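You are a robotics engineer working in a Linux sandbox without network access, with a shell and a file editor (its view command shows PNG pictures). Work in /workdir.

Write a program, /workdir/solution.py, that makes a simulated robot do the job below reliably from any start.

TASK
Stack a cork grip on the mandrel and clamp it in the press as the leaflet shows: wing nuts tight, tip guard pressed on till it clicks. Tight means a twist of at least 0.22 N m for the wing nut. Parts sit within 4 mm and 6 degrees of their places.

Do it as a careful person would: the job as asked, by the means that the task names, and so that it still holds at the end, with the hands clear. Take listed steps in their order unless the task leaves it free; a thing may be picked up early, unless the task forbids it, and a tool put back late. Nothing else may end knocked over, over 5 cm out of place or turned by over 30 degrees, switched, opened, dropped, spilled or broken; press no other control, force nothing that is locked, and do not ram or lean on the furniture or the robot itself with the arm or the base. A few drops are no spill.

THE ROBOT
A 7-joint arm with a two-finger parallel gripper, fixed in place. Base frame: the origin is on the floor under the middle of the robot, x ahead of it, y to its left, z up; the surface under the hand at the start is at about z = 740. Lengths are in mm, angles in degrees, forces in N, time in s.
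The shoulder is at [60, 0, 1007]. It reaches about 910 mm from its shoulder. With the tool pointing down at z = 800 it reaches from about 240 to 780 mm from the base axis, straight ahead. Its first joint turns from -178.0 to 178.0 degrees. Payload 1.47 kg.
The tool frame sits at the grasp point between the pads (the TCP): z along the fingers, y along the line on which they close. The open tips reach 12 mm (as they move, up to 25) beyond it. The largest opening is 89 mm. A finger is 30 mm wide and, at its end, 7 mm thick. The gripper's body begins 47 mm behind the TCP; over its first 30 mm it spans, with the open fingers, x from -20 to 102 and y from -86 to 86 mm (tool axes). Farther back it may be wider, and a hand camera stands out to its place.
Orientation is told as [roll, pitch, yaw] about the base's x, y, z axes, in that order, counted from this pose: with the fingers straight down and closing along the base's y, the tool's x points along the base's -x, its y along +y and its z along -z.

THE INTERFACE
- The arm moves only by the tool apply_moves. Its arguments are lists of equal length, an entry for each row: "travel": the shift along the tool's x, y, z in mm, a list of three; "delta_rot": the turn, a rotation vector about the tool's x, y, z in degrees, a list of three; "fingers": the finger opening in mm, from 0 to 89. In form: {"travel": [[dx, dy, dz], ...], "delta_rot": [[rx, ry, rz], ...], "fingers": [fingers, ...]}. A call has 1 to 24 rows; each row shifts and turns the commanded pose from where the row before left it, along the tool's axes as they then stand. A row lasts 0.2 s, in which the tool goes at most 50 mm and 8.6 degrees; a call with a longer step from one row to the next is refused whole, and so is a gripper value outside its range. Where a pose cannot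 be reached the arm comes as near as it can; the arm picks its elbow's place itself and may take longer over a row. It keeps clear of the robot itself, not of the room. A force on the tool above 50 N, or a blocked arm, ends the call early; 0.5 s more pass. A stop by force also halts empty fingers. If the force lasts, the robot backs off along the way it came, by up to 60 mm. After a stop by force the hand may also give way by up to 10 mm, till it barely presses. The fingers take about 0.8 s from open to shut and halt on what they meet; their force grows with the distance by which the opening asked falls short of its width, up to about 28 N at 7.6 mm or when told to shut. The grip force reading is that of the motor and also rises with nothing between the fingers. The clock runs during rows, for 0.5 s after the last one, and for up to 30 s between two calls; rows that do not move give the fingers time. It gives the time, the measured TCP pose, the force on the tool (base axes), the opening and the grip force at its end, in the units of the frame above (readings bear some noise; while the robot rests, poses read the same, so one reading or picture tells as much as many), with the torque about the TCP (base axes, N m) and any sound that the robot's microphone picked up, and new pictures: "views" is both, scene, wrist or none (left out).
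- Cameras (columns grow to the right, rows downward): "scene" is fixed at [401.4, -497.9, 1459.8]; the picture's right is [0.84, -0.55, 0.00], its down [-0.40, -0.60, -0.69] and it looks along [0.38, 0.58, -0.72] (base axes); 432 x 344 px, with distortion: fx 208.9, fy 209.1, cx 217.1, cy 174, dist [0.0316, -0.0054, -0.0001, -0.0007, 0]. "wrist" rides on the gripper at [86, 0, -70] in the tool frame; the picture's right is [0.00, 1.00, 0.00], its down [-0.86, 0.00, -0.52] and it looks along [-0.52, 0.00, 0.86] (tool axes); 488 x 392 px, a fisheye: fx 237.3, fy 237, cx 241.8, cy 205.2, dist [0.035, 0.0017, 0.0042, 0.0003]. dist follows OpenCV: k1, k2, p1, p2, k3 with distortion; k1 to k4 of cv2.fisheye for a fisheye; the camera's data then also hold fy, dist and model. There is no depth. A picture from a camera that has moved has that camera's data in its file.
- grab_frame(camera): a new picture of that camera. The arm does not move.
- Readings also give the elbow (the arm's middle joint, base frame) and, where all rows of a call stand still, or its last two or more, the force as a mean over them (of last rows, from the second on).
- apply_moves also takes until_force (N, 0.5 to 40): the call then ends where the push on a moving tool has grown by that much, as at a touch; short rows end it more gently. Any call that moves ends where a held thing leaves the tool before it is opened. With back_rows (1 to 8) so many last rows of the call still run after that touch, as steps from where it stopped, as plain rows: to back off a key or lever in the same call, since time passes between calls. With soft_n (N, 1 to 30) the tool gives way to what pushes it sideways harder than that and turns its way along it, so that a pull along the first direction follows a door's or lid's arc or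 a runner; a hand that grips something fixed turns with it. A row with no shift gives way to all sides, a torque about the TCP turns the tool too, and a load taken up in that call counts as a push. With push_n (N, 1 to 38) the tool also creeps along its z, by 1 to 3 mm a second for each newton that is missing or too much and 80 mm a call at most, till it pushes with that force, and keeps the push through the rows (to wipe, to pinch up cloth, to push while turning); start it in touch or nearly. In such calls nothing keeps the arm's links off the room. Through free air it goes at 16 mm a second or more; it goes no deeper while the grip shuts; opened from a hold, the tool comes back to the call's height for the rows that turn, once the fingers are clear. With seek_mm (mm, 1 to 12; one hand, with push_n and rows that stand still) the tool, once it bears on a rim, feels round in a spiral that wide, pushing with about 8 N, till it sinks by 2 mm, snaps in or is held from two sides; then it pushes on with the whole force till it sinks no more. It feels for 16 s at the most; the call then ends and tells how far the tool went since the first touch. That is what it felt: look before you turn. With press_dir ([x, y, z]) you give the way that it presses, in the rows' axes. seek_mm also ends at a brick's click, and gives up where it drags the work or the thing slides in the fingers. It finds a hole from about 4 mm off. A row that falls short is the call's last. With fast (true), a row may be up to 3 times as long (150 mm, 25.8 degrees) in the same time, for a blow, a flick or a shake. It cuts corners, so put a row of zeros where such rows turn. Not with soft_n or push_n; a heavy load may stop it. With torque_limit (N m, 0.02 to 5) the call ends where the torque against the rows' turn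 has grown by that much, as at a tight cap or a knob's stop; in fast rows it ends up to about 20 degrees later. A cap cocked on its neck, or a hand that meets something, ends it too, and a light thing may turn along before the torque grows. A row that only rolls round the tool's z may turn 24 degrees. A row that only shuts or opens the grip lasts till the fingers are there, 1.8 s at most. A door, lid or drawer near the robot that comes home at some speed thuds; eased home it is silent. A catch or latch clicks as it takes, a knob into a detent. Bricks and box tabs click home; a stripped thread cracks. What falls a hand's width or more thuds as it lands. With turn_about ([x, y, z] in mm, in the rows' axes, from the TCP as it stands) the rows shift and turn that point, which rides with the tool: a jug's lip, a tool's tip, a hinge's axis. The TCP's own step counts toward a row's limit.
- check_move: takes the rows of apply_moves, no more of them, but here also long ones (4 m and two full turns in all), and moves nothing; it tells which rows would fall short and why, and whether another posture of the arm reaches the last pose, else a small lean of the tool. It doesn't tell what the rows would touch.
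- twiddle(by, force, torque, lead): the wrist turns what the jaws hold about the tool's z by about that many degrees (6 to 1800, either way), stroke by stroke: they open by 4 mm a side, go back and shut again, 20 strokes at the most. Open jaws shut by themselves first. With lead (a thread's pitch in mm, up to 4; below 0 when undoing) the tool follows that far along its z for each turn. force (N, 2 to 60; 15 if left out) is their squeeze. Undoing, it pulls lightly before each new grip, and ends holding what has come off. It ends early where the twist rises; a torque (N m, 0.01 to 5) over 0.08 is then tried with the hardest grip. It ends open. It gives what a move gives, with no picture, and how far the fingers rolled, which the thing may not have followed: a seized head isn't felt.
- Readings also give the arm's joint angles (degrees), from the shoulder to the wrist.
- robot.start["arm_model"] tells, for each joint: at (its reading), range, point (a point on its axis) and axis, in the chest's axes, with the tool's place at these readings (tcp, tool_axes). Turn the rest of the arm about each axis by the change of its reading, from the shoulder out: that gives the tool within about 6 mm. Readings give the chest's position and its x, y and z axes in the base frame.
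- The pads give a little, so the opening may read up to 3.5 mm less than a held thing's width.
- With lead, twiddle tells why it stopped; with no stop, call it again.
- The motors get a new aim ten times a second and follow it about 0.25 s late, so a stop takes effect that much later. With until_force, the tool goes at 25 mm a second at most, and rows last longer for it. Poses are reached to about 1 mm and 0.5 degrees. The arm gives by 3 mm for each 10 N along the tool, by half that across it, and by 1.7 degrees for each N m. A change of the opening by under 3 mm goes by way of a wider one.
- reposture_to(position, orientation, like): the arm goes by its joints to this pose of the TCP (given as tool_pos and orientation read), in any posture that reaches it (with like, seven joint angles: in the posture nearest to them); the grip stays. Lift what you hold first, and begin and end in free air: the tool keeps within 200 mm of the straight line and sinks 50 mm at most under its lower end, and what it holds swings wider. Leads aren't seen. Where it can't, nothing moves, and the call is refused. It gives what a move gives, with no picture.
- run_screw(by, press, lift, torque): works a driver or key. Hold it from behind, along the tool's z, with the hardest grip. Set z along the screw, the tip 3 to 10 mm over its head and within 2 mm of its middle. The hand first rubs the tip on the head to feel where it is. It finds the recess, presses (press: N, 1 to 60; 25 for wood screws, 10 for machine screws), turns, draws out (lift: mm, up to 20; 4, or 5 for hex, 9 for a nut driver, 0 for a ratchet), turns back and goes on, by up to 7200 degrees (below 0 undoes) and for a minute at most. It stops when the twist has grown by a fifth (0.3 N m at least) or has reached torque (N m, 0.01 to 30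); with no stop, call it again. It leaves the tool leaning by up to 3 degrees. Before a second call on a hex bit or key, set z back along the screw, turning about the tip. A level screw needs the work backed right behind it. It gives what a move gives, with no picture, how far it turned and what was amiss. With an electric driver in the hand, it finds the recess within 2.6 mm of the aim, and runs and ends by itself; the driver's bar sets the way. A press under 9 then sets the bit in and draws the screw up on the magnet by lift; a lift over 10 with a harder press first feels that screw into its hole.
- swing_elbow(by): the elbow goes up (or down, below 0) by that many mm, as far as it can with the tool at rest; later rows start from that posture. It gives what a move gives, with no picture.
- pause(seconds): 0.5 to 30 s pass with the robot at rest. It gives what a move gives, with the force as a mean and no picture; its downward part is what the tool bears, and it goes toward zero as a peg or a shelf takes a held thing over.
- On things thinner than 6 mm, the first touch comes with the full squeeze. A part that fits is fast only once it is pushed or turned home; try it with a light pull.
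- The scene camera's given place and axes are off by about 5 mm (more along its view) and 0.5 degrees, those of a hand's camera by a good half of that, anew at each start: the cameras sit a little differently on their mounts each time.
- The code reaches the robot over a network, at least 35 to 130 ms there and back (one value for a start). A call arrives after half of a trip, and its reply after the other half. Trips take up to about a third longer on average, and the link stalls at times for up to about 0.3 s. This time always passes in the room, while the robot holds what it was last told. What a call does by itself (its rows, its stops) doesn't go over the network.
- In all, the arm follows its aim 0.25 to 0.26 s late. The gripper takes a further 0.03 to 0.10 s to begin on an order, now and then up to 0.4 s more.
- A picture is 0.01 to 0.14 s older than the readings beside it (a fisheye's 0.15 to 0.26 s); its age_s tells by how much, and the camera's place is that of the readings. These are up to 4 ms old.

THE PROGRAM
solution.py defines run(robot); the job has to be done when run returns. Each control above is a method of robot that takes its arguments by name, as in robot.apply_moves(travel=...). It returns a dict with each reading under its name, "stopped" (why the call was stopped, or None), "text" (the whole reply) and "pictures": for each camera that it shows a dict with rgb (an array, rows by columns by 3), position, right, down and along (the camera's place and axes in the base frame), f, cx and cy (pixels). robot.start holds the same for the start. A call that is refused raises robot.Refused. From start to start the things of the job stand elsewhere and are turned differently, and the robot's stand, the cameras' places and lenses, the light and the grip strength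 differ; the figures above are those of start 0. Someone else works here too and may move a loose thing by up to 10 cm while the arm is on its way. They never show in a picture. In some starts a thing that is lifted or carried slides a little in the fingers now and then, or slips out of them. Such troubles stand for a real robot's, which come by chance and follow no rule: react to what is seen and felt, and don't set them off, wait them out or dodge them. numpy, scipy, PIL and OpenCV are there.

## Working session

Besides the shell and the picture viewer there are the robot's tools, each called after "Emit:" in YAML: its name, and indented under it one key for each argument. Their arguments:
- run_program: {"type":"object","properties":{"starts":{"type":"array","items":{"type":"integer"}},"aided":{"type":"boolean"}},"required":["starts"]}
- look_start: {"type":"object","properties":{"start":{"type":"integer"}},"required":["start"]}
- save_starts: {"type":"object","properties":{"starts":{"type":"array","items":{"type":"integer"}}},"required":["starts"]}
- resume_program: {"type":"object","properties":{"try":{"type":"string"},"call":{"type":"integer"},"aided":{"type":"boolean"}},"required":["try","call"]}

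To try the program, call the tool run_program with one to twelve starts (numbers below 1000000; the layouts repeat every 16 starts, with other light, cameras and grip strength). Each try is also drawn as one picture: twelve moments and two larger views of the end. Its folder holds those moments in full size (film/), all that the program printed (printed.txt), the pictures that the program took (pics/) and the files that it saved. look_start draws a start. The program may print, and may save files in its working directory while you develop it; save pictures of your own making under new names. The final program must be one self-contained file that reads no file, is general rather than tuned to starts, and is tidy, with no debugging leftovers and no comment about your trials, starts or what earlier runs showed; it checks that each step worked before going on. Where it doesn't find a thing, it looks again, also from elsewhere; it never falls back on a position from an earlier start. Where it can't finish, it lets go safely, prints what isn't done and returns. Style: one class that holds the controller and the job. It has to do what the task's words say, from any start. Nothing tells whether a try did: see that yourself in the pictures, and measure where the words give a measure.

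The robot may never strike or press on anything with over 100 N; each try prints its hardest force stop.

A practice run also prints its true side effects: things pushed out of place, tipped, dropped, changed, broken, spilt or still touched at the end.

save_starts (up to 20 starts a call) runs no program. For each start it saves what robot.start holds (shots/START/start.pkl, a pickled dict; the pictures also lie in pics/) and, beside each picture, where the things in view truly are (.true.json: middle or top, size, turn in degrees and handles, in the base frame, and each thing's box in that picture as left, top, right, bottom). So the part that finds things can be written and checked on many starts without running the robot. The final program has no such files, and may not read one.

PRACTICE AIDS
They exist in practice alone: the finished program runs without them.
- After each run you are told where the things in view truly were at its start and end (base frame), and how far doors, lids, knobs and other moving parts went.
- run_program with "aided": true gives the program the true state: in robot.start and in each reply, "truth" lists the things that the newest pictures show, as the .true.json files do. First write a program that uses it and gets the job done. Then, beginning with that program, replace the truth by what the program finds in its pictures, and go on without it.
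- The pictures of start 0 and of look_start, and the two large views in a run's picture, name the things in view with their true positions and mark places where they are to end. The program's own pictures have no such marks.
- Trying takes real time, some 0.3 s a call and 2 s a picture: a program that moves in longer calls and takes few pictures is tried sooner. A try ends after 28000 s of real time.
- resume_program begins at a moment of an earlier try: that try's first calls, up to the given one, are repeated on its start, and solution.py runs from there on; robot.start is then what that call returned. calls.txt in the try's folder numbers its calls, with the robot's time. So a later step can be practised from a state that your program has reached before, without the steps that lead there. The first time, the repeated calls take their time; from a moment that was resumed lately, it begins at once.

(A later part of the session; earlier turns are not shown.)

```bash
cd /workdir; cat src/b_vision.py
```

```text
# ---------------------------------------------------------------- camera

def make_view(reply, mount):
    """The wrist picture of a reply, with the tool's pose and the pixels that the hand leaves free."""
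    data = reply["pictures"]["wrist"]
    rgb = data["rgb"].astype(np.float32)
    view = Record(rgb=rgb, log=np.log(cv2.GaussianBlur(rgb, (0, 0), 0.6) + 8),
                  focal=np.array([data["f"], data["fy"]]), centre=np.array([data["cx"], data["cy"]]),
                  lens=np.array(data["dist"]), tcp=np.array(reply["tool_pos"], float),
                  tool=np.array([data["right"], data["down"], data["along"]]).T @ CAMERA_AXES)
    set_mount(view, mount)
    rows, columns = np.indices(rgb.shape[:2])
    hidden = ((rows >= 335) | (np.hypot(columns - data["cx"], rows - data["cy"]) > 255)).astype(np.uint8)
    hidden[0] = hidden[:, 0] = hidden[:, -1] = 1
    for low, high in hand_boxes(reply["finger_gap"])[4:]:
        corners = project(view, view.tcp + lattice(low, high, (5, 5, 5)) @ view.tool.T)
        cv2.fillConvexPoly(hidden, cv2.convexHull(corners.astype(np.int32)), 1)
    view.free = 1 - cv2.dilate(hidden, np.ones((5, 5), np.uint8))
    return view


def set_mount(view, mount):
    """Place the camera, given how it is shifted and turned on its mount."""
    view.eye = view.tcp + view.tool @ (CAMERA_AT + mount[:3])
    view.axes = turn(mount[3:6]) @ CAMERA_AXES @ view.tool.T


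def project(view, points):
    local = (points - view.eye) @ view.axes.T
    radius = np.maximum(np.hypot(local[..., 0], local[..., 1]), 1e-9)
    angle = np.arctan2(radius, local[..., 2])
    bent = angle * (1 + angle ** 2 * np.polyval(view.lens[::-1], angle ** 2))
    return local[..., :2] * (bent / radius)[..., None] * view.focal + view.centre


def sample(image, pixels, mode=cv2.INTER_LINEAR):
    table = pixels.reshape(-1, pixels.shape[-2], 2).astype(np.float32)
    values = cv2.remap(image, table, None, mode, borderMode=cv2.BORDER_REPLICATE)
    return values.reshape(pixels.shape[:-1] + image.shape[2:])


def in_sight(view, points):
    return sample(view.free, project(view, points), cv2.INTER_NEAREST) > 0


def dark_spot(view, point, radius, search):
    """The pixel of a hole of this radius within `search` pixels of where the point shows, or None."""
    size = radius * view.focal[0] / norm(point - view.eye)
    corner = np.round(project(view, point)).astype(int) - 24
    if not in_sight(view, point + 14 * level(np.arange(0, 360, 45))).all():
        return None
    pixels = corner + np.indices((49, 49)).T
    patch = sample(view.rgb, pixels)[..., :2].max(-1)
    soft = cv2.GaussianBlur(patch, (0, 0), 0.4 * size)
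    around = [ndimage.shift(soft, step[:2], order=1, mode="nearest")
              for step in (1.6 * size + 1) * level(np.arange(0, 360, 45))]
    depth = np.where(norm(pixels - corner - 24) <= search, np.min(around, 0) - soft, 0)
    spot = pixels.reshape(-1, 2)[depth.argmax()].astype(float)
    for _ in range(4):
        away = norm(pixels - spot)
        rim, floor = np.median(patch[(away > size + 1.5) & (away < size + 3)]), patch[away < size + 0.5].min()
        if floor > 0.7 * rim or depth.max() < 0.15 * rim:
            return None
        weight = np.clip((rim - patch) / (rim - floor) - 0.25, 0, 0.5) * (away < size + 2)
        spot = np.tensordot(weight, pixels, 2) / weight.sum()
    return spot


def find_tip(view, point):
    """The bright end face of the mandrel at this point's height and near it, or None."""
    spots, around = point + lattice((-7, -7, 0), (7, 7, 0), (57, 57, 1)), level(np.arange(0, 360, 30))
    face, rim = (sample(view.log[..., 2], project(view, spots[:, None] + radius * around), cv2.INTER_CUBIC)
                 for radius in (0.8, 2.7))
    contrast = face.mean(1) - np.sort(rim, 1)[:, 6:].mean(1)
    if contrast.max() < 0.15:
        return None
    weight = (contrast - 0.7 * contrast.max()).clip(0) * (norm(spots - spots[contrast.argmax()]) < 2)
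    return weight @ spots / weight.sum()


def calibrate(views, holes, heights):
    """Find the camera's offset on its mount from holes seen in several views.

    `heights` holds the heights at which each hole may lie. Returns the offset and the holes' places.
    """
    mount, points = np.zeros(6), np.array(holes, float)
    for search, height_error in ((11, 8.0), (4, 4.0), (2.5, 0.15)):
        seen = [[(k, dark_spot(view, point, 3.5, search)) for k, point in enumerate(points)
                 if view.eye[2] - point[2] > 0.72 * norm(view.eye - point)] for view in views]
        seen = [[(k, spot) for k, spot in spots if spot is not None] for spots in seen]
        prior = np.array(holes, float)
        if height_error < 8:
            prior[:, 2] = [min(options, key=lambda h: abs(h - z)) for options, z in zip(heights, points[:, 2])]

        def misfit(x):
            trial = x[6:].reshape(-1, 3)
            errors = [x[:3] / 30, x[3:6] / 3, ((trial - prior) * 0.2 / [8, 8, height_error]).ravel()]
            for view, spots in zip(views, seen):
                set_mount(view, x[:6])
                pixels = project(view, trial)
                errors += [pixels[k] - spot for k, spot in spots]
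            return np.concatenate(errors)

        best = least_squares(misfit, np.r_[mount, points.ravel()], loss="soft_l1", f_scale=0.3, max_nfev=30).x
        best = least_squares(misfit, best, loss="cauchy", f_scale=0.3, max_nfev=15).x
        misfit(best)
        mount, points = best[:6], best[6:].reshape(-1, 3)
    return mount, points


# ---------------------------------------------------------------- edge models
# An outline is an array of edge points, each followed by the edge's direction there.

def arc(radius, z, count, middle=0.0, half=180.0, at=(0, 0)):
    angles = middle + half * ((2 * np.arange(count) + 1) / count - 1)
    return np.hstack([radius * level(angles) + [*at, z], level(angles + 90)])


def line(start, end, count):
    start, way = np.array(start, float), np.subtract(end, start)
    return np.hstack([start + way * (np.arange(count)[:, None] + 0.5) / count, np.tile(way / norm(way), (count, 1))])


def flanks(eye, radius, low, high, count, at=(0, 0)):
    """The two lines along which an upright cylinder stands out, and the half angle between them."""
    eye = eye - [*at, 0]
    half = np.degrees(np.arccos(min(1, radius / np.hypot(*eye[:2]))))
    feet = radius * level(bearing(eye) + np.array([-half, half])) + [*at, 0]
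    return np.vstack([line(foot + low * UP, foot + high * UP, count) for foot in feet]), half


def block(eye, half_x, half_y, height, spacing):
    """The top edges of a block and the bottom edges that face the eye."""
    corners = np.array([[1, 1, 0], [-1, 1, 0], [-1, -1, 0], [1, -1, 0]]) * [half_x, half_y, 0]
    edges = []
    for a, b in zip(corners, np.roll(corners, -1, 0)):
        count = int(norm(a - b) / spacing)
        edges.append(line(a + height * UP, b + height * UP, count))
        if (eye - a) @ (a + b) > 0:
            edges.append(line(a, b, count // 2))
    return np.vstack(edges)


def outline(kind, eye):
    """The edges of a part that show from this eye, in the part's own axes."""
    facing = bearing(eye)
    if kind in STACK:
        near, far = (HEIGHT[kind], 0) if eye[2] > 0 else (0, HEIGHT[kind])
        sides, half = flanks(eye, 15.5, near, far, 1 + int(HEIGHT[kind] / norm(eye) * np.hypot(*eye[:2]) / 2))
        edges = [arc(15.5, near, 48), arc(3.3, near, 20)]
        if half > 40:
            edges += [sides, arc(15.5, far, 20, facing, half)]
    elif kind == "top":
        edges = [arc(15.5, 0, 10, facing + side, 35) for side in (-125, 125)] + [arc(3.3, 0, 14, facing, 60)]
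    elif kind == "bar":
        edges = [block(eye, 82, 20, 15, 5), arc(3.65, 15, 20)]
        edges += [arc(4.65, 15, 20, at=(x, 0)) for x in (-POST_SPACING, POST_SPACING)]
    elif kind == "nut":
        edges = [arc(7.6, HUB_HEIGHT, 14, middle, 68) for middle in (90, -90)] + [arc(4.3, HUB_HEIGHT, 16)]
        if np.hypot(*eye[:2]) > 0.5 * eye[2]:
            edges += [arc(8, 0, 6, facing + side, 20) for side in (-42, 42)]
        for x in (-13, 13):
            rim = arc(6.5, 0, 8, 90 - 2 * x, 65, (x, 13.5))[:, [0, 2, 1, 3, 5, 4]]
            edges += [rim + [0, y, 0, 0, 0, 0] for y in (-1.6, 1.6)]
            end = 6.5 * level(bearing(eye[::2] - [x, 13.5]) - np.sign(x) * 87)[[0, 2, 1]] + [x, 0, 13.5]
            edges.append(line(end - [0, 1.2, 0], end + [0, 1.2, 0], 8))
    elif kind == "guard":
        sides, half = flanks(eye, 7.8, 3, 14, 5)
        edges = [arc(6.6, 18, 16, facing + 180, 70), arc(6.6, 18, 6, facing, 60), sides,
                 arc(7, 0, 14, facing, 70)] if half > 70 else [arc(7.9, 14, 40)]
    elif kind == "press":
        edges = [block(eye, 85, 35, 25, 6), arc(3.3, 25, 24)]
        for x in (-POST_SPACING, POST_SPACING):
            edges += [arc(3.3, POST_TOP - TABLE, 16, at=(x, 0)), flanks(eye, 4, 90, 198, 14, (x, 0))[0]]
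    elif kind == "holder":
        edges = [block(eye, 20, 20, HOLDER_HEIGHT, 3)] + [line((x, -20, 4), (x, 20, 4), 5) for x in (-40, 40)]
    else:
        edges = [flanks(eye, 3, 0, 120, 24)[0], arc(2.7, 0, 16, facing, 80)]
    return np.vstack(edges)


def fit(views, kind, place, axes, span, frame=np.eye(3), held=False):
    """Lay a part's edges on the pictures' edges.

    The search covers `span` (three shifts, three turns) either way along the frame's axes.
    Returns the place, the axes and the mean strength of the edges.
    """
    span, parts = np.array(span, float), []
    for view in views:
        edges = outline(kind, (view.eye - place) @ axes)
        if not held:
            edges = edges[in_sight(view, place + edges[:, :3] @ axes.T)]
        if len(edges):
            points = place + edges[:, :3] @ axes.T
            along = project(view, points + 0.1 * edges[:, 3:] @ axes.T) - project(view, points)
            shade = view.log.mean(-1, keepdims=True)
            parts.append((view, 2 * view.log - 1.4 * shade, edges[:, :3],
                          along[:, ::-1] * [-1, 1] / (norm(along)[:, None] + 1e-9)))
    if not parts:
        return place, axes, 0.0

    def strength(trials, step):
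        turned = turn(trials[:, 3:] @ frame.T) @ axes
        steps = []
        for view, image, points, across in parts:
            pixels = project(view, points @ turned.transpose(0, 2, 1) + (place + trials[:, :3] @ frame.T)[:, None])
            steps.append(norm(sample(image, pixels + step * across, cv2.INTER_CUBIC)
                              - sample(image, pixels - step * across, cv2.INTER_CUBIC)))
        return np.sqrt(np.hstack(steps) + 0.02).mean(1)

    random = np.random.default_rng(0)
    trials = random.uniform(-1, 1, (900, 6)) * span
    for stage in range(8):
        scores = strength(trials, 1.6 if stage < 2 else 0.9)
        best = trials[np.argsort(-scores)[:20]]
        spread = 1.3 * np.cov(best.T) + np.diag((0.005 * span) ** 2)
        fresh = random.multivariate_normal(best[:8].mean(0), spread, 160)
        trials = np.vstack([best, np.clip(fresh, -1.2 * span, 1.2 * span)])
    x = best[:8].mean(0)
    return place + frame @ x[:3], turn(frame @ x[3:]) @ axes, float(scores.max())


# ---------------------------------------------------------------- the overhead map

def overhead(view):
    """One view laid on the map: log colour against the mat, how unlike the mat it is, and what it covers."""
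    points = np.dstack([GRID, np.full(GRID.shape[:2], TABLE + 10)])
    covered = in_sight(view, points) & (view.eye[2] - points[..., 2] > 0.6 * norm(points - view.eye))
    colour = sample(view.log, project(view, points))
    colour -= np.median(colour[covered & (abs(GRID - [580, 0]) < [300, 500]).all(-1)], axis=0)
    light = colour.mean(-1)
    hue = norm(colour - light[..., None])
    mat = (covered & (hue < 0.12)).astype(np.float32)
    shade, weight = (cv2.blur(cv2.blur(layer, (25, 25)), (25, 25)) for layer in (light * mat, mat))
    light -= shade / (weight + 1e-3)
    tones = np.dstack([light, colour[..., 0] - colour[..., 1], colour[..., 1] - colour[..., 2]])
    return tones, np.maximum(hue / 0.2, abs(light) / 0.3), covered


def merge(views):
    """The colours and the occupied cells on which most of the views agree."""
    tones, odd, covered = map(np.array, zip(*map(overhead, views)))
    count = covered.sum(0)
    odd = np.take_along_axis(np.sort(np.where(covered, odd, 99), 0), ((count - 1).clip(0) // 3)[None], 0)[0]
    tones = np.sort(np.where(covered[..., None], tones, 99), 0)
    middle = [np.take_along_axis(tones, k.clip(0)[None, ..., None], 0)[0] for k in ((count - 1) // 2, count // 2)]
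    return np.mean(middle, 0), (odd > 1) & (count > 0)


def footprint(centre, yaw, half_x, half_y, cells=GRID):
    local = (cells - centre[:2]) @ turn(yaw * UP)[:2, :2]
    return (abs(local) <= [half_x, half_y]).all(-1)


def find_block(kind, mask, half_x, half_y):
    """The rectangle of this size that best fills the mask while standing free, or None."""
    reach = CELL * np.ceil((np.hypot(half_x, half_y) + 12) / CELL)
    cells = np.dstack(np.meshgrid(*[np.arange(-reach, reach + 1, CELL)] * 2, indexing="ij"))
    best, found = 0.62, None
    for yaw in range(0, 180, 4):
        inside = footprint(np.zeros(2), yaw, half_x, half_y, cells)
        margin = footprint(np.zeros(2), yaw, half_x + 12, half_y + 12, cells) & ~inside
        score = cv2.filter2D(mask.astype(np.float32), -1, inside / inside.sum() - margin / margin.sum())
        if score.max() > best:
            best = score.max()
            found = Record(kind=kind, place=np.r_[GRID.reshape(-1, 2)[score.argmax()], TABLE], axes=turn(yaw * UP))
    return found


def find_discs(mask, radius):
    """The middles of the blobs at least this thick, thickest first; they are cleared from the mask."""
    found = []
    while True:
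        depth = CELL * cv2.distanceTransform(mask.astype(np.uint8), cv2.DIST_L2, 5)
        peak = cv2.GaussianBlur(depth, (0, 0), 1.0).argmax()
        if depth.flat[peak] < radius:
            return found
        found.append(GRID.reshape(-1, 2)[peak])
        mask &= norm(GRID - found[-1]) > (21 if radius > 10 else 25)


def ring_colour(tone):
    return min(COLOUR, key=lambda name: norm((tone - COLOUR[name]) * [0.6, 1, 1]))


def read_map(views, fixed):
    """The parts on the mat, roughly placed, and points on everything else that stands there.

    The press and the holder are looked for only if they are not yet among the `fixed` things.
    """
    tones, occupied = merge(views)
    labels, _ = ndimage.label(occupied)
    foreign = (np.bincount(labels.ravel())[labels] * CELL ** 2 > 30000) | (norm(GRID - SHOULDER[:2]) > 890)
    foreign = occupied & (foreign | (abs(GRID[..., 1]) > 630))
    gaps, _ = ndimage.label(~occupied)
    mask = (occupied | (np.bincount(gaps.ravel())[gaps] * CELL ** 2 < 120)) & ~foreign
    parts = []
    for kind, half_x, half_y, tint in (("press", 115, 36, tones[..., 1] < 0.45), ("bar", 83, 21, tones[..., 1] > 0.35),
                                       ("holder", 40, 22, tones[..., 1] < 0.5)):
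        part = fixed.get(kind) or find_block(kind, mask & tint, half_x, half_y)
        if part:
            parts.append(part)
            mask &= ~footprint(part.place, bearing(part.axes[:, 0]), half_x + 5, half_y + 4)
    for centre in find_discs(mask, 11.5):
        kind = ring_colour(np.median(tones[norm(GRID - centre) < 10], axis=0))
        parts.append(Record(kind=kind, place=np.r_[centre, TABLE], axes=np.eye(3)))
    small = mask.copy()
    for centre in find_discs(mask, 4.5):
        _, red, yellow = np.median(tones[occupied & (norm(GRID - centre) < 7)], axis=0)
        for _ in range(3):
            cells = GRID[small & (norm(GRID - centre) < 23)]
            centre = cells.mean(0)
        if yellow > 0.28:
            parts.append(Record(kind="guard" if red > 0.82 * yellow else "nut", place=np.r_[centre, TABLE],
                                axes=turn(bearing(np.linalg.eigh(np.cov(cells.T))[1][:, 1]) * UP)))
    # The leaflet leans back from its front edge; the other things are smaller.
    foreign = ndimage.binary_opening(foreign & (GRID[..., 0] > 400), iterations=2)
    rise = np.minimum(np.cumsum(foreign, 0) * CELL * 1.9, 275)
    return parts, np.dstack([GRID, TABLE + rise])[::4, ::4][foreign[::4, ::4]]


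def holes_of(parts):
    """The holes in these parts' top faces, and the heights at which each may lie."""
    holes, heights = [], []
    for part in parts:
        tops = dict(plain=(12.7, 25.4), red=(12.7,), green=(12.7,), bar=(15.0,), press=(25.0,)).get(part.kind)
        for x in (-POST_SPACING, 0, POST_SPACING) if part.kind == "bar" else (0,) if tops else ():
            holes.append(part.place + part.axes @ [x, 0, np.mean(tops)])
            heights.append(TABLE + np.array(tops))
    return holes, heights


def sharpen(part, views):
    """Fit a part of the map to the views that show it best; this also tells plain rings from long ones."""
    views = [view for view in views if in_sight(view, part.place + 18 * level(np.arange(0, 360, 60))).all()]
    views = sorted(views, key=lambda view: norm((view.eye - part.place)[:2]))[:6 if part.kind == "press" else 3]
    spin = dict(nut=20, bar=4, press=3, holder=6).get(part.kind, 0)
    fits = {kind: fit(views, kind, part.place, part.axes, [7, 7, 0, 0, 0, spin])
            for kind in (("plain", "long") if part.kind == "plain" else (part.kind,))}
    part.kind = max(fits, key=lambda kind: fits[kind][2])
    part.place, part.axes, part.strength = fits[part.kind]
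```

```bash
cd /workdir; cat src/c_plan.py; ls runs | tail -20; ls runs/029_start6 | grep -v fit; cat runs/029_start6/printed.txt
```

```text
# ---------------------------------------------------------------- planning

def rod_points(radius, low, high, spacing=8.0):
    """Points on an upright cylinder."""
    around = radius * level(np.linspace(0, 360, int(4 + radius), endpoint=False))
    heights = np.linspace(high, low, 1 + int((high - low) / spacing))
    return (around + heights[:, None, None] * UP).reshape(-1, 3)


def surface(part):
    """Points on those faces of a part that the hand could run into."""
    if part.kind == "press":
        points = [lattice((-85, -35, 25), (85, 35, 25), (25, 8, 1)), lattice((-115, -35, 7), (115, 35, 7), (32, 8, 1))]
        points += [rod_points(4, 25, POST_TOP - TABLE, 14) + [x, 0, 0] for x in (-POST_SPACING, POST_SPACING)]
    elif part.kind == "holder":
        points = [lattice((-20, -20, 15), (20, 20, HOLDER_HEIGHT), (7, 7, 2)), lattice((-40, -20, 7), (40, 20, 7), (12, 6, 1))]
    elif part.kind == "bar":
        points = [lattice((-82, -20, 5), (82, 20, 15), (24, 3, 2))]
    elif part.kind == "nut":
        points = [rod_points(8, 10, 10), lattice((-19.5, -1.7, 12), (19.5, 1.7, 19), (7, 2, 2))]
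    elif part.kind == "mandrel":
        points = [rod_points(4, 20, MANDREL_LENGTH + 4, 16)]
    else:
        points = [rod_points(WIDTH[part.kind] / 2, 4, HEIGHT[part.kind])]
    return part.place + np.vstack(points) @ part.axes.T


def assembly(press, count):
    """Points on the press with the first `count` parts of the job in place."""
    points, height = [surface(press)], BASE_TOP
    for kind in ORDER[:count]:
        part = Record(kind=kind, place=np.r_[press.place[:2], TABLE if kind == "mandrel" else height], axes=press.axes)
        if kind == "nut":
            points += [part.place + press.axes[:, 0] * x + rod_points(19.5, 12, 22) for x in (-POST_SPACING, POST_SPACING)]
        else:
            points.append(surface(part))
            height += HEIGHT.get(kind, 0)
    return np.vstack(points)


def wrist_and_elbow(poses):
    """Where the arm's wrist and the back end of its forearm are for these hand poses, elbow up."""
    along = hand_axes(poses)[..., 2]
    forearm = (poses[:, :3] - SHOULDER) * [1, 1, 0]
    for _ in range(3):
        across = forearm - along * (forearm * along).sum(-1, keepdims=True)
        wrist = poses[:, :3] - 246.8 * along - 76 * across / norm(across)[:, None]
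        distance = norm(wrist - SHOULDER)[:, None]
        out = (wrist - SHOULDER) / distance
        over = UP - out * out[:, 2:]
        inner = np.clip((FOREARM ** 2 + distance ** 2 - UPPER_ARM ** 2) / (2 * FOREARM * distance), -1, 1)
        slope = np.arccos(inner) + np.arcsin(77.5 / FOREARM)
        forearm = out * np.cos(slope) - over / norm(over)[:, None] * np.sin(slope)
    return wrist, wrist - FOREARM * forearm


def overreach(poses):
    """By how much these poses are too far away for the arm."""
    return norm(wrist_and_elbow(poses)[0] - SHOULDER) - 638


def clearance(poses, gap, points, load=None):
    """The room left around the fingers, hand and arm at each pose; 1 is ample, 0 is touching."""
    axes, boxes = hand_axes(poses), hand_boxes(gap)
    ample = [14] * 4 + [5] * 4 + [8] * 4
    if load is not None:
        boxes, ample = np.vstack([boxes, [load]]), ample + [8]
    wrist, elbow = wrist_and_elbow(poses)
    local = ((points - poses[:, None, :3]) @ axes).astype(np.float32)
    room = [norm(np.maximum(np.maximum(low - local, local - high), 0)).min(1) / want
            for (low, high), want in zip(boxes.astype(np.float32), ample)]
    tall = points[points[:, 2] > TABLE + 60]
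    flange = poses[:, :3] - 180 * axes[..., 2]
    for start, end, radius in ((flange, flange - 85 * axes[..., 2], 42), (flange - 67 * axes[..., 2], wrist, 50),
                               (wrist, elbow, 51)):
        way, offsets = (end - start)[:, None], tall - start[:, None]
        part = np.clip((offsets * way).sum(-1) / (way ** 2).sum(-1), 0, 1)
        room.append((norm(offsets - part[..., None] * way).min(1, initial=999) - radius) / 22)
    return np.min(room, 0)


def grasp_pose(part, angles, width):
    """The pose with these angles in which the fingertips reach down both sides of the part."""
    axes, tip = hand_axes(np.r_[0, 0, 0, angles]), fingertip(width)
    corners = lattice((-15, -width / 2 - 7.5, tip), (15, width / 2 + 7.5, tip), (2, 2, 1)) @ axes.T
    corner = np.sign(angles[1]) * max(0, 15 - 2 / max(np.tan(np.radians(abs(angles[1]))), 1e-3))
    position = part.place - axes @ [-corner, 0, tip]
    position[2] = part.place[2] + dict(guard=4.0, long=5.0).get(part.kind, 1.6) - corners[:, 2].min()
    return np.r_[position, angles]


def lifted(pose, height):
    return pose + np.r_[0, 0, height, 0, 0, 0]


def aloft(pose):
    """The pose at travelling height over this one, drawn in if the arm cannot reach it."""
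    pose = np.r_[pose[:2], max(TRAVEL_Z, pose[2]), pose[3:]]
    for _ in range(3):
        pose[:3] -= 1.1 * max(0, overreach(pose[None])[0]) * level(bearing(pose - np.r_[SHOULDER, 0, 0, 0]))
    return pose


def grasp_choices(part):
    """The ways to take a part: its cost, the hand's angles, the width gripped and the opening before."""
    outward, yaw = bearing(part.place), bearing(part.axes[:, 0])
    if part.kind == "bar":
        ways = [(abs(roll) * 4, yaw + side, roll, 40) for side in (0, 180) for roll in (0, -5, 5, -10, 10, -14, 14)]
    elif part.kind == "nut":
        ways = [(abs(skew) * 0.6, yaw + side + skew, 0, 16) for side in (0, 180) for skew in range(-24, 25, 8)]
        ways += [(25 + abs(skew), yaw + side + skew, 0, 39) for side in (90, 270) for skew in range(-16, 17, 8)]
    else:
        ways = [(0, outward + swing, 0, WIDTH[part.kind]) for swing in range(-150, 151, 10)]
    for cost, heading, roll, width in ways:
        swing = wrap(heading - outward)
        if abs(swing) <= 155:
            for tilt in (-14, -7, 0, 6, 12, 17, 21, 25, 29, 33, 37, 41, 45):
                for spare in (14, 8):
                    yield (cost + 0.04 * abs(swing) + 0.25 * abs(tilt) + 0.006 * tilt ** 2 + 14 - spare,
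                           np.array([outward + swing, tilt, roll]), width, width + spare)


def plan_grasp(part, points):
    """The cheapest grasp of a part that the arm reaches and that keeps clear of the points, or None."""
    points = points[(norm((points - part.place)[:, :2]) < 170) | (points[:, 2] > TABLE + 40)]
    points = points[norm((points - part.place)[:, :2]) < 520]
    choices = sorted(grasp_choices(part), key=lambda choice: choice[0])
    poses = np.array([grasp_pose(part, angles, width) for _, angles, width, _ in choices])
    reached = np.maximum(overreach(poses), overreach(lifted(poses, LOOK_HEIGHT))) <= 0
    best = None
    for (cost, _, width, opening), pose in zip(np.array(choices, object)[reached], poses[reached]):
        if best and cost >= best.cost:
            break
        room = clearance(pose[None], opening, points)[0]
        if room > 0.2 and (not best or cost + 100 * (1 - min(room, 1)) < best.cost):
            path = np.linspace(lifted(pose, LOOK_HEIGHT), aloft(pose), 6)
            load = [(-85, -20, 0), (85, 20, 30)] if part.kind == "bar" else None
            room = min(room, clearance(lifted(pose, 12)[None], opening, points)[0],
                       clearance(lifted(pose, 30)[None], opening, points)[0], clearance(path, opening, points, load).min())
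            cost += 100 * (1 - min(room, 1))
            if room > 0.2 and (not best or cost < best.cost):
                best = Record(part=part, pose=pose, width=width, opening=opening, cost=cost, room=room)
    return best

024_start13
024_start14
024_start15
024_start5
024_start8
024_start9
025_start12
026_start0
026_start1
026_start12
026_start8
027_start8
028_start14
028_start2
028_start3
028_start5
029_start13
029_start15
029_start4
029_start6
calls.txt
film
film.png
log.txt
pics
printed.txt
solution.py
state_0_1.pkl
state_0_11.pkl
state_10_161.pkl
state_11_177.pkl
state_12_193.pkl
state_13_209.pkl
state_14_224.pkl
state_14_355.pkl
state_1_27.pkl
state_2_41.pkl
state_3_57.pkl
state_4_73.pkl
state_5_87.pkl
state_6_103.pkl
state_7_117.pkl
state_8_131.pkl
state_9_145.pkl
Done: the grip is stacked and clamped, and the tip guard is on.
probe 933.62 [0.08, 0.12, 0.15, 0.13]
probe 930.77 [0.64, 0.75, 0.84, 0.82]
real 1245
```

```bash
cd /workdir; grep -n "attempt" runs/029_start6/log.txt; sed -n '/> attempt mandrel/,/> attempt black/p' runs/029_start6/log.txt | cut -c1-260 | head -40; sed -n '/> attempt guard/,$p' runs/029_start6/log.txt | cut -c1-260
```

```text
1:    3.7 > attempt finding the parts real 3
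14:   29.1 > attempt fetching parts real 74
15:   29.1 > attempt mandrel real 75
36:   68.9 > attempt black real 127
62:   94.1 > attempt red real 173
90:  122.8 > attempt plain real 223
118:  149.1 > attempt plain real 269
144:  173.7 > attempt long real 305
172:  200.8 > attempt green real 330
198:  227.7 > attempt long real 355
224:  255.5 > attempt plain real 384
250:  279.0 > attempt red real 416
278:  304.4 > attempt black real 454
306:  331.5 > attempt bar real 504
332:  362.4 > attempt nut real 570
357:  388.1 > attempt nut real 593
381:  410.6 > attempt tightening real 615
529:  643.5 > attempt guard real 1070
   29.1 > attempt mandrel real 75
   43.5       stand_mandrel 16 [ 727.3  197.7 1013.3   15.6   20.2   -0.3] err [-0.1 -1.6  0.8  0.3  0.2 -0.3] F [0.5, 0.3, -0.5] Tz 0.01 gap 39.4   
   46.8       stand_mandrel 13 [726.5 201.4 951.4  14.8  20.1   0.3] err [-0.9  2.1 -1.1 -0.5  0.1  0.3] F [-0.6, 0.3, 0.7] Tz 0.0 gap 39.4   
   47.6       stand_mandrel 1 [726.8 199.2 952.3  14.8  20.2   0.2] err [-0.6 -0.1 -0.2 -0.5  0.2  0.2] F [-0.9, -0.1, -0.3] Tz -0.01 gap 39.4   
   49.0       stand_mandrel 1 [726.9 199.2 951.7  15.3  20.1   0.2] err [-0.3 -0.1 -0.8  0.1  0.   0.1] F [-0.5, 0.7, 0.4] Tz 0.02 gap 6.1   
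   50.5       move_mandrel 4 [727.5 199.3 981.7  15.3  20.1   0.2] err [ 0.3  0.  -0.7  0.1  0.   0.1] F [0.0, 0.0, 0.2] Tz 0.03 gap 6.1 foot [730.5 200.8 775. ] 
   53.2       move_mandrel 10 [ 595.6   31.6 1004.2   15.3   19.9   -0.2] err [-1.2  2.7  2.5  0.1 -0.2 -0.2] F [0.0, 0.2, -0.1] Tz 0.0 gap 6.1 foot [598.2  31.6 797.5] 
   54.5       check_hold 3 [592.7  44.7 982.3  15.3  20.1  -0.1] err [ 0.6 -1.6  0.6  0.1 -0.  -0.1] F [-0.3, -0.7, -0.8] Tz 0.0 gap 6.1 foot [595.9  45.2 775.6] 
   54.5   fit slide mandrel [595.   45.  775.6] d [-1.   0.1  0. ] [0. 0. 0.] s 0.47 true ([596.0, 45.0, 882.0], [776.0, 988.0], 90.0, 0)
   54.5 > feel_in [599.9  29.8 765. ] 15.166062541800526 10 4 real 103
   55.3       touch_down 1 [598.3  28.9 979.2  15.3  20.2  -0.1] err [ 1.5 -0.   0.5  0.1  0.1 -0.1] F [0.3, -0.2, -0.2] Tz 0.02 gap 6.1 foot [601.9  29.5 772.5] 
   57.2       touch_down 14 [598.2  27.8 971.6  15.3  20.2  -0.1] err [ 1.4 -1.1 12.9  0.1  0.1 -0.1] F [0.9, -0.1, 0.0] Tz 0.0 gap 6.1 foot [601.8  28.4 764.9] stopped in row 6: the force on the tool changed by as much as was aske
   58.2       touch_down 2 [596.8  27.9 974.1  14.8  20.    0.3] err [ 0.  -1.  -1.  -0.4 -0.1  0.3] F [-0.6, -0.4, -0.4] Tz 0.03 gap 6.1 foot [599.3  29.6 767.4] 
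   61.1       touch_down 11 [596.3  28.3 958.   14.9  20.1   0.3] err [-0.5 -0.6 -0.7 -0.3 -0.   0.3] F [-0.3, -1.1, -0.2] Tz 0.0 gap 6.1 foot [599.2  30.1 751.3] 
   61.1 < feel_in True
   63.6       move_mandrel 14 [596.8  27.6 949.7  14.8  20.2   0.4] err [ 0.2 -1.1 11.2 -0.3  0.1  0.3] F [-0.6, 0.7, 0.8] Tz -0.02 gap 6.1 foot [599.9  29.8 743. ] stopped in row 10: the force on the tool changed by as much as was ask
   65.2       release 1 [595.5  28.4 949.7  14.8  20.2   0.4] err [-1.3  0.8  0.   0.   0.   0. ] F [0.3, -0.1, 0.5] Tz 0.01 gap 39.7   
   66.3       mandrel_stands 2 [ 594.6   28.  1010.9   14.8   20.2    0.4] err [-2.2  0.4  0.9  0.   0.   0. ] F [-0.1, 0.2, -0.5] Tz -0.02 gap 39.7   
   67.1       mandrel_stands 1 [ 595.7   28.3 1010.3   14.8   20.2    0.4] err [-1.1  0.7  0.3 -0.   0.   0. ] F [0.3, -0.9, -0.5] Tz -0.03 gap 39.7   
   68.9       <genexpr> 6 [ 579.8   31.5 1020.4    0.2   -0.    -0.2] err [-0.1  1.7  0.4  0.3 -0.  -0.2] F [0.4, -0.1, -0.2] Tz -0.01 gap 39.7   
   68.9   tip [599.8  26.3 955. ] true ([600.0, 29.0, 849.0], [743.0, 955.0], 89.0, 1)
   68.9 > attempt black real 127
  643.5 > attempt guard real 1070
  643.5 > take ('guard', array([ 533.8, -315.8,  769. ,  -30.6,    0. ,    0. ]), 16.0, 30.0, np.float64(9.5)) real 1070
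  644.4       take 1 [ 601.    88.5 1007.5   49.3   -0.     0.2] err [ 1.3 -1.2 -2.5  0.1 -0.  -0. ] F [1.0, 0.9, 0.0] Tz 0.0 gap 46.0   
  647.2       take 11 [ 536.1 -317.  1012.8  -30.1   -0.     0.2] err [ 2.3 -1.2  2.8  0.5 -0.   0.2] F [0.5, 0.4, 0.6] Tz 0.01 gap 30.1   
  649.0       take 6 [ 532.3 -317.8  838.4  -30.6    0.1   -0.2] err [-1.5 -2.  -0.6  0.   0.1 -0.2] F [0.4, -0.1, 0.9] Tz 0.01 gap 30.1   
  649.0   fit take guard [ 533.5 -315.4  740. ] d [-0.3  0.3  0. ] [0. 0. 0.] s 1.06 true ([534.0, -316.0, 749.0], [740.0, 758.0], -23.0, 0)
  650.1       take 1 [ 533.2 -315.1  796.5  -30.6    0.1   -0.2] err [-0.3  0.3 -0.5  0.   0.1 -0.2] F [-0.3, -1.0, -0.2] Tz -0.01 gap 30.1   
  651.9       take 6 [ 534.9 -313.6  768.9  -30.6    0.1   -0.2] err [ 1.4  1.8 -0.1  0.   0.1 -0.2] F [-0.2, 0.0, 0.9] Tz 0.0 gap 30.1   
  652.7       take 1 [ 534.8 -314.5  769.5  -30.6   -0.2    0.1] err [ 1.3  0.9  0.5  0.  -0.2  0.1] F [-0.2, -0.7, -0.6] Tz -0.02 gap 30.1   
  654.0       take 1 [ 534.7 -314.6  769.4  -30.6   -0.2    0.1] err [ 0.8  0.6  0.3  0.  -0.1  0.1] F [0.1, 0.3, 0.6] Tz 0.03 gap 15.7   
  655.9       take 6 [ 533.3 -315.5 1010.7  -30.6   -0.2    0.1] err [-0.2 -0.1  0.7  0.  -0.2  0.1] F [-1.0, 0.2, -0.3] Tz 0.0 gap 15.7 foot [ 532.8 -315.1  981.3] 
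  658.2       thread_on_tip 8 [ 583.3   30.2 1019.5   -0.4   -0.2    0. ] err [ 2.8  0.4 -2.9 -0.3  0.   0. ] F [0.4, -1.6, 0.0] Tz 0.0 gap 15.7 foot [582.7  30.2 990.1] 
  659.4       check_hold 3 [ 579.7   29.9 1021.9   -0.1   -0.    -0.1] err [-0.8  0.1 -0.5  0.   0.2 -0.1] F [0.5, -0.9, 0.0] Tz 0.05 gap 15.7 foot [579.2  29.8 992.5] 
  659.4   fit slide guard [579.2  29.8 992.4] d [0.  0.1 0.1] [0. 0. 0.] s 1.04 true ([580.0, 30.0, 1002.0], [993.0, 1011.0], 8.0, 0)
  659.4   tip [599.3  30.4 955. ] true ([600.0, 30.0, 849.0], [743.0, 955.0], 32.0, 0)
  659.4 > feel_in [599.3  30.4 955. ] -0.11628262994975103 6 3 real 1092
  661.0       touch_down 1 [599.6  32.7 991.7  -0.1  -0.1  -0.1] err [-0.3  2.3  0.3  0.   0.1 -0.1] F [-0.5, 0.1, 0.0] Tz 0.03 gap 15.7 foot [599.   32.6 962.3] 
  664.3       touch_down 11 [599.6  29.9 977.3  -0.1  -0.   -0.1] err [-0.3 -0.5  1.9  0.   0.2 -0.1] F [1.1, 1.1, -0.8] Tz 0.0 gap 15.7 foot [599.1  29.8 947.9] stopped in row 11: the force on the tool changed by as much as was ask
  664.3 < feel_in True
  667.7       add_guard 14 [599.9  30.4 971.9  -0.1   0.5  -0.1] err [ 0.3  0.5  8.6 -0.   0.5 -0. ] F [-1.5, 0.3, 11.5] Tz 0.0 gap 15.7 foot [599.7  30.3 942.5]  snap
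  671.0       release 1 [599.8  30.5 970.8  -0.1  -0.2  -0.1] err [ 0.1  0.5  4.9 -0.  -0.4  0. ] F [-0.2, -0.5, 0.0] Tz -0.02 gap 32.0   
  671.0 > guard_sits real 1167
  672.4       looks_at 4 [ 617.2   29.3 1016.2   -0.1   -0.2   -0.1] err [-2.3 -0.4 -3.8  0.  -0.2 -0.1] F [0.3, -0.8, 0.0] Tz -0.01 gap 32.0   
  672.4   fit guard_sits guard [599.3  30.5 942.4] d [-0.7  0.8 -0.6] [0. 0. 0.] s 0.87 true ([600.0, 30.0, 953.0], [943.0, 962.0], 11.0, 0)
  672.4 < guard_sits True
  672.4 > let_go real 1169
  673.5       let_go 1 [ 617.2   29.3 1016.2   -0.1   -0.2   -0.1] err [-1.6 -0.3 -2.7  0.  -0.1 -0.1] F [0.8, -0.6, 0.4] Tz 0.0 gap 39.8   
  674.3       let_go 1 [ 617.1   29.3 1016.2   -0.1   -0.2   -0.1] err [-1.7 -0.3 -2.7  0.  -0.1 -0.1] F [-0.4, 0.5, 0.4] Tz 0.02 gap 39.8   
  676.7       run 5 [ 448.5   -0.6 1081.9    0.    -0.3   -0.1] err [-1.5 -0.6  1.9  0.  -0.3 -0.1] F [0.7, -0.4, -0.8] Tz 0.01 gap 88.9   
  678.9       grip_wings 1 [ 448.6   -0.5 1081.9   -0.    -0.3   -0.1] err [-0.2 -0.   0.4 -0.  -0.1 -0. ] F [-0.6, 0.0, -0.3] Tz 0.0 gap 45.9   
  681.3       grip_wings 9 [601.9  91.4 968.   49.3  -0.1   0.2] err [ 1.9  1.6 -0.9  0.1 -0.1  0.2] F [0.3, -0.3, 0.3] Tz 0.0 gap 45.9   
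  682.1       grip_wings 1 [600.4  88.5 967.2  49.3   0.3  -0.1] err [ 0.4 -1.3 -1.7  0.1  0.3 -0.1] F [0.3, -0.1, 1.3] Tz -0.01 gap 45.9   
  683.5       grip_wings 1 [599.3  89.3 967.8  49.5   0.2   0.1] err [-0.9 -0.1 -0.6  0.3  0.1  0.1] F [-3.7, 1.4, 1.7] Tz 0.08 gap 3.1   
  684.4       run 1 [599.3  89.3 967.7  47.2   0.2   0.3] err [-0.9 -0.1 -0.7  0.5  0.1  0.3] F [-3.6, 1.0, 0.9] Tz 0.12 gap 3.1   
  685.2       run 1 [599.2  89.4 967.7  44.5   0.1   0.1] err [-0.7  0.  -0.5  0.1 -0.   0. ] F [0.1, 2.2, 0.2] Tz 0.15 gap 3.1   
  686.0       run 1 [599.3  89.4 967.7  42.4   0.1   0.3] err [-0.4  0.  -0.3  0.5 -0.   0.2] F [-1.5, 2.3, -0.7] Tz 0.13 gap 3.1   
  687.6       grip_wings 1 [599.3  89.4 967.7  42.5   0.1   0.3] err [-0.3  0.  -0.2  0.4 -0.   0.2] F [0.0, 0.7, 0.9] Tz -0.02 gap 46.0   
  690.7       grip_wings 12 [599.7 -30.  965.6 -33.4  -0.1  -0. ] err [-0.1  0.2 -0.5 -0.5 -0.1 -0. ] F [0.2, 0.8, 0.3] Tz 0.01 gap 46.0   
  691.9       grip_wings 1 [599.7 -29.5 965.3 -32.2  -0.1   0.1] err [-0.   0.5 -0.4  1.1 -0.   0.1] F [0.2, -0.1, 0.7] Tz 0.64 gap 6.7   
  692.7       run 1 [599.7 -29.5 965.5 -34.4  -0.   -0.1] err [-0.   0.5 -0.2  1.4  0.1 -0.1] F [1.7, 2.0, 1.7] Tz 0.75 gap 6.7   
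  693.6       run 1 [599.6 -29.6 965.5 -36.6  -0.    0.2] err [-0.1  0.3 -0.1  1.3  0.1  0.2] F [3.6, 1.6, 0.0] Tz 0.84 gap 6.7   
  694.4       run 1 [599.5 -29.5 965.5 -39.2   0.2   0.1] err [-0.2  0.3 -0.1  0.8  0.2  0.1] F [3.4, 1.9, 0.9] Tz 0.82 gap 7.8   
  695.8       run 1 [599.  -31.  964.8 -40.8   0.2   0.2] err [-0.6 -1.3 -0.8 -1.   0.2  0.1] F [-0.9, 0.2, 0.6] Tz 0.02 gap 46.0   
  696.6       run 1 [ 597.1  -31.7 1009.   -40.8    0.2    0.2] err [-2.5 -2.  -1.  -1.   0.2  0.1] F [0.2, -0.8, -0.6] Tz 0.0 gap 46.0   
  697.5       run 1 [ 598.4  -30.2 1009.3  -40.8    0.1    0.2] err [-1.2 -0.5 -0.7 -1.   0.1  0.1] F [0.4, 0.3, 0.3] Tz 0.0 gap 46.0   
```

```bash
cd /workdir; grep -n "true" runs/029_start13/log.txt | grep -E "tip|guard|mandrel" | cut -c1-200; sed -n '/> attempt guard/,$p' runs/029_start13/log.txt | cut -c1-260 | head -36
```

```text
23:   54.6   fit slide mandrel [ 587.1 -103.5  775.4] d [-12.   -0.9   0. ] [0. 0. 0.] s 0.46 true ([600.0, -102.0, 882.0], [775.0, 988.0], 89.0, 0)
36:   67.7   fit slide mandrel [ 589.9 -103.3  774.8] d [-10.   -0.3   0. ] [0. 0. 0.] s 0.51 true ([612.0, -100.0, 881.0], [775.0, 987.0], 90.0, 0)
53:   86.2   fit slide mandrel [ 606.4 -101.5  776.1] d [7.2 0.6 0. ] [0. 0. 0.] s 0.56 true ([620.0, -99.0, 882.0], [776.0, 988.0], 89.0, 1)
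76:  112.4   fit slide mandrel [ 589.7 -103.6  774.8] d [-9.4 -0.9  0. ] [0. 0. 0.] s 0.51 true ([612.0, -100.0, 881.0], [775.0, 987.0], 88.0, 2)
109:  150.4   fit slide mandrel [740.3  68.7 779.9] d [11.4  1.2  0. ] [0. 0. 0.] s 0.64 true ([750.0, 70.0, 886.0], [780.0, 992.0], 87.0, 3)
122:  164.1   fit slide mandrel [733.6  68.9 780.7] d [3.2 0.3 0. ] [0. 0. 0.] s 0.56 true ([740.0, 70.0, 887.0], [781.0, 993.0], 87.0, 3)
145:  209.9   tip None true ([734.0, 51.0, 851.0], [745.0, 957.0], 87.0, 3)
147:  211.9   tip None true ([734.0, 51.0, 851.0], [745.0, 957.0], 87.0, 3)
155:  224.6   fit slide mandrel [ 597.9 -101.4  775. ] d [-0.5 -0.3  0. ] [0. 0. 0.] s 0.48 true ([602.0, -101.0, 881.0], [775.0, 987.0], 87.0, 2)
165:  235.8   tip [ 602.5 -121.9  955. ] true ([601.0, -120.0, 849.0], [743.0, 955.0], 84.0, 1)
180:  249.4   tip [ 602.4 -121.6  955. ] true ([601.0, -120.0, 849.0], [743.0, 955.0], 84.0, 1)
205:  272.7   tip [ 594.3 -120.9  955. ] true ([598.0, -120.0, 849.0], [743.0, 955.0], 79.0, 2)
231:  297.6   tip [ 599.6 -119.7  955. ] true ([600.0, -120.0, 849.0], [743.0, 955.0], 79.0, 0)
257:  321.0   tip [ 599.3 -119.5  955. ] true ([600.0, -120.0, 849.0], [743.0, 955.0], 79.0, 0)
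285:  350.0   tip [ 599.6 -119.8  955. ] true ([600.0, -120.0, 849.0], [743.0, 955.0], 79.0, 0)
313:  377.3   tip [ 599.5 -119.1  955. ] true ([600.0, -120.0, 849.0], [743.0, 955.0], 79.0, 0)
340:  406.1   tip [ 599.4 -120.   955. ] true ([600.0, -120.0, 849.0], [743.0, 955.0], 79.0, 0)
366:  433.6   tip [ 599.7 -120.   955. ] true ([600.0, -120.0, 849.0], [743.0, 955.0], 79.0, 0)
394:  461.4   tip [ 599.4 -119.7  955. ] true ([600.0, -120.0, 849.0], [743.0, 955.0], 79.0, 0)
420:  483.3   tip [ 599.5 -119.6  955. ] true ([600.0, -120.0, 849.0], [743.0, 955.0], 79.0, 0)
659:  812.8   fit take guard [ 667.7 -389.6  740. ] d [0.2 1.  0. ] [0. 0. 0.] s 1.08 true ([668.0, -390.0, 749.0], [740.0, 758.0], -111.0, 0)
666:  825.5   fit slide guard [ 577.9 -118.2  993.4] d [-0.   0.1 -0.3] [0. 0. 0.] s 1.09 true ([578.0, -118.0, 1002.0], [993.0, 1012.0], -81.0, 0)
667:  825.5   tip [ 597.6 -118.9  955. ] true ([600.0, -120.0, 854.0], [748.0, 960.0], 81.0, 0)
678:  836.3   fit slide guard [ 575.1 -127.1  992.3] d [-3.5 -0.1  0. ] [0. 0. 0.] s 1.07 true ([579.0, -126.0, 1006.0], [997.0, 1015.0], -65.0, 1)
679:  836.3   tip [ 598.5 -120.8  955. ] true ([600.0, -120.0, 853.0], [747.0, 959.0], 81.0, 0)
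694:  853.3   fit slide guard [ 578.4 -113.3  993. ] d [-0.1 -0.   0. ] [0. 0. 0.] s 1.00 true ([582.0, -114.0, 1007.0], [997.0, 1016.0], -95.0, 1)
695:  853.3   tip [ 598.3 -119.3  955. ] true ([600.0, -120.0, 853.0], [747.0, 959.0], 81.0, 0)
718:  882.9   fit guard_sits guard [ 599.2 -120.4  942.9] d [-0.6 -0.4 -0.1] [0. 0. 0.] s 0.88 true ([600.0, -120.0, 953.0], [944.0, 962.0], -79.0, 0)
  807.7 > attempt guard real 1365
  807.7 > take ('guard', array([ 665.3, -389.3,  770.4,  -30.3,    6. ,    0. ]), 16.0, 30.0, np.float64(4.3)) real 1365
  808.6       take 1 [ 599.5  -58.4 1009.3  -52.     0.4    0.1] err [-0.3  1.2 -0.7  0.   0.   0. ] F [-1.1, 0.3, 0.3] Tz 0.02 gap 45.9   
  811.0       take 8 [ 644.4 -373.2 1011.7  -30.3    5.9    0.1] err [ 2.6  0.9  1.7  0.  -0.1  0.1] F [0.8, -0.9, 0.0] Tz 0.0 gap 29.9   
  812.8       take 6 [ 663.4 -390.   838.9  -30.4    5.9    0.1] err [-1.9 -0.7 -1.5 -0.1 -0.1  0.1] F [-0.1, -0.1, -0.4] Tz 0.0 gap 29.9   
  812.8   fit take guard [ 667.7 -389.6  740. ] d [0.2 1.  0. ] [0. 0. 0.] s 1.08 true ([668.0, -390.0, 749.0], [740.0, 758.0], -111.0, 0)
  814.4       take 1 [ 664.7 -390.   798.5  -30.4    6.2    0. ] err [-0.8 -1.8  0.1 -0.1  0.2  0. ] F [0.6, -0.2, -0.1] Tz 0.02 gap 29.9   
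  817.0       take 6 [ 665.  -387.9  771.   -30.4    6.2    0. ] err [-0.5  0.3  0.6 -0.1  0.2  0. ] F [-0.3, -0.1, -0.2] Tz 0.01 gap 29.9   
  818.3       take 1 [ 664.7 -388.   770.5  -30.4    6.2    0. ] err [-0.6  0.1 -0.1 -0.   0.1  0. ] F [-0.1, -0.8, 0.3] Tz 0.04 gap 15.7   
  820.9       take 6 [ 641.4 -376.4 1009.7  -30.4    6.1    0. ] err [-0.9 -3.  -0.3 -0.1  0.1  0. ] F [-0.9, -0.6, 0.4] Tz -0.01 gap 15.7 foot [ 644.3 -378.1  979.2] 
  823.5       thread_on_tip 6 [ 573.2 -119.4 1024.7    0.2    6.    -0.1] err [-0.7  0.6  1.2  0.2 -0.2 -0.1] F [-0.7, 0.4, -0.5] Tz 0.0 gap 15.7 foot [ 576.5 -119.4  994.2] 
  825.5       check_hold 3 [ 574.6 -118.  1023.6   -0.3    6.    -0.1] err [ 0.7  2.   0.1 -0.3 -0.2 -0.1] F [0.3, 0.3, 0.1] Tz -0.01 gap 15.7 foot [ 577.9 -118.1  993.1] 
  825.5   fit slide guard [ 577.9 -118.2  993.4] d [-0.   0.1 -0.3] [0. 0. 0.] s 1.09 true ([578.0, -118.0, 1002.0], [993.0, 1012.0], -81.0, 0)
  825.5   tip [ 597.6 -118.9  955. ] true ([600.0, -120.0, 854.0], [748.0, 960.0], 81.0, 0)
  825.5 > feel_in [ 597.6 -118.9  955. ] -0.021473424222733684 6 3 real 1489
  826.4       touch_down 1 [ 594.6 -118.8  992.8   -0.4    6.1   -0.1] err [ 0.4  0.1  0.3 -0.4 -0.1 -0.1] F [0.3, 0.1, -0.5] Tz -0.03 gap 15.7 foot [ 597.9 -118.9  962.3] 
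  827.9       touch_down 11 [ 595.8 -117.6  989.8   -0.3    6.    -0.1] err [ 1.6  1.3 13.3 -0.3 -0.2 -0.1] F [1.2, -0.8, 0.7] Tz 0.03 gap 15.7 foot [ 599.1 -117.7  959.3] stopped in row 4: the force on the tool changed by as much as was aske
  828.9       touch_down 2 [ 593.3 -118.5  993.5    0.2    6.4    0.3] err [-0.9  0.4  0.2  0.2  0.2  0.3] F [0.4, 0.9, 0.3] Tz 0.01 gap 15.7 foot [ 596.8 -118.3  963. ] 
  830.7       touch_down 12 [ 593.9 -119.   989.9    0.2    6.3    0.2] err [-0.3 -0.1 13.4  0.2  0.1  0.2] F [0.0, -0.1, 0.9] Tz 0.02 gap 15.7 foot [ 597.4 -118.9  959.4] stopped in row 6: the force on the tool changed by as much as was aske
  831.9       touch_down 2 [ 594.5 -119.4  993.6   -0.1    6.2   -0.1] err [-0.2  0.   0.2 -0.1 -0.  -0.1] F [-0.7, -0.1, 0.9] Tz 0.0 gap 15.7 foot [ 597.9 -119.5  963.1] 
  833.7       touch_down 12 [ 595.3 -119.7  988.3   -0.2    6.5   -0.1] err [ 0.6 -0.3 11.8 -0.2  0.3 -0.1] F [1.1, 0.2, 0.0] Tz -0.01 gap 15.7 foot [ 598.9 -119.8  957.8] stopped in row 6: the force on the tool changed by as much as was aske
  834.7       feel_in 1 [ 593.5 -119.6 1001.6   -0.2    6.4   -0.1] err [-1.8  0.1 -0.7  0.  -0.1  0. ] F [-0.5, -0.5, 0.0] Tz -0.01 gap 15.7 foot [ 597.  -119.7  966.7] 
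  834.7 < feel_in False
  836.3       check_hold 5 [ 575.3 -127.  1027.2   14.9    6.1    0. ] err [ 0.5 -0.3 -0.7 -0.1 -0.1  0. ] F [-0.1, -0.7, -0.5] Tz -0.01 gap 15.7 foot [ 578.5 -126.1  992.3] 
  836.3   fit slide guard [ 575.1 -127.1  992.3] d [-3.5 -0.1  0. ] [0. 0. 0.] s 1.07 true ([579.0, -126.0, 1006.0], [997.0, 1015.0], -65.0, 1)
  836.3   tip [ 598.5 -120.8  955. ] true ([600.0, -120.0, 853.0], [747.0, 959.0], 81.0, 0)
  836.3 > feel_in [ 598.5 -120.8  955. ] -0.021473424222733684 6 5 real 1534
  837.4       touch_down 2 [ 598.2 -120.9  998.1    0.1    6.3   -0.3] err [-0.4 -0.1  1.2  0.1  0.1 -0.3] F [0.6, -0.3, -0.2] Tz 0.03 gap 15.7 foot [ 598.1 -121.1  963.2] 
  839.5       touch_down 11 [ 598.1 -120.8  989.5    0.2    6.2   -0.2] err [-0.5 -0.   8.6  0.2 -0.  -0.2] F [-0.8, -0.6, 0.2] Tz 0.02 gap 15.7 foot [ 598.  -120.9  954.6] stopped in row 7: the force on the tool changed by as much as was aske
  840.6       touch_down 2 [ 599.  -119.8  993.1    0.2    5.8    0.1] err [-0.1  0.7  0.1  0.2 -0.4  0.1] F [0.4, 0.7, -0.3] Tz -0.01 gap 15.7 foot [ 598.6 -119.7  958.2] 
  842.4       touch_down 9 [ 600.1 -120.9  989.8    0.1    6.     0.1] err [ 1.  -0.4  8.9  0.1 -0.2  0.1] F [0.6, -0.2, 0.1] Tz 0.01 gap 15.7 foot [ 599.8 -120.8  954.9] stopped in row 6: the force on the tool changed by as much as was aske
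  843.5       touch_down 2 [ 598.5 -119.5  993.2    0.1    6.     0.1] err [-0.1  0.5 -0.1  0.1 -0.2  0.1] F [0.1, 0.2, 0.0] Tz 0.0 gap 15.7 foot [ 598.2 -119.4  958.3] 
  845.2       touch_down 9 [ 599.  -119.5  989.8    0.1    6.1    0.1] err [ 0.4  0.5  8.9  0.1 -0.1  0.1] F [-0.6, 0.1, -0.3] Tz 0.01 gap 15.7 foot [ 598.8 -119.4  954.9] stopped in row 5: the force on the tool changed by as much as was aske
  846.3       touch_down 2 [ 598.7 -121.1  992.3   -0.4    6.2    0.1] err [-0.2  0.4 -1.  -0.4 -0.   0.1] F [0.3, -0.6, 0.3] Tz -0.06 gap 15.7 foot [ 598.6 -121.   957.4] 
  848.0       touch_down 9 [ 597.8 -120.8  989.1   -0.4    6.1    0.1] err [-1.1  0.7  8.2 -0.4 -0.1  0.1] F [-0.7, -0.1, -0.4] Tz -0.02 gap 15.7 foot [ 597.6 -120.7  954.2] stopped in row 6: the force on the tool changed by as much as was aske
  849.1       touch_down 2 [ 599.4 -122.2  993.7    0.2    6.5   -0.3] err [ 0.5 -0.4  1.1  0.2  0.3 -0.3] F [0.2, 0.0, 0.1] Tz 0.01 gap 15.7 foot [ 599.4 -122.4  958.8] 
```

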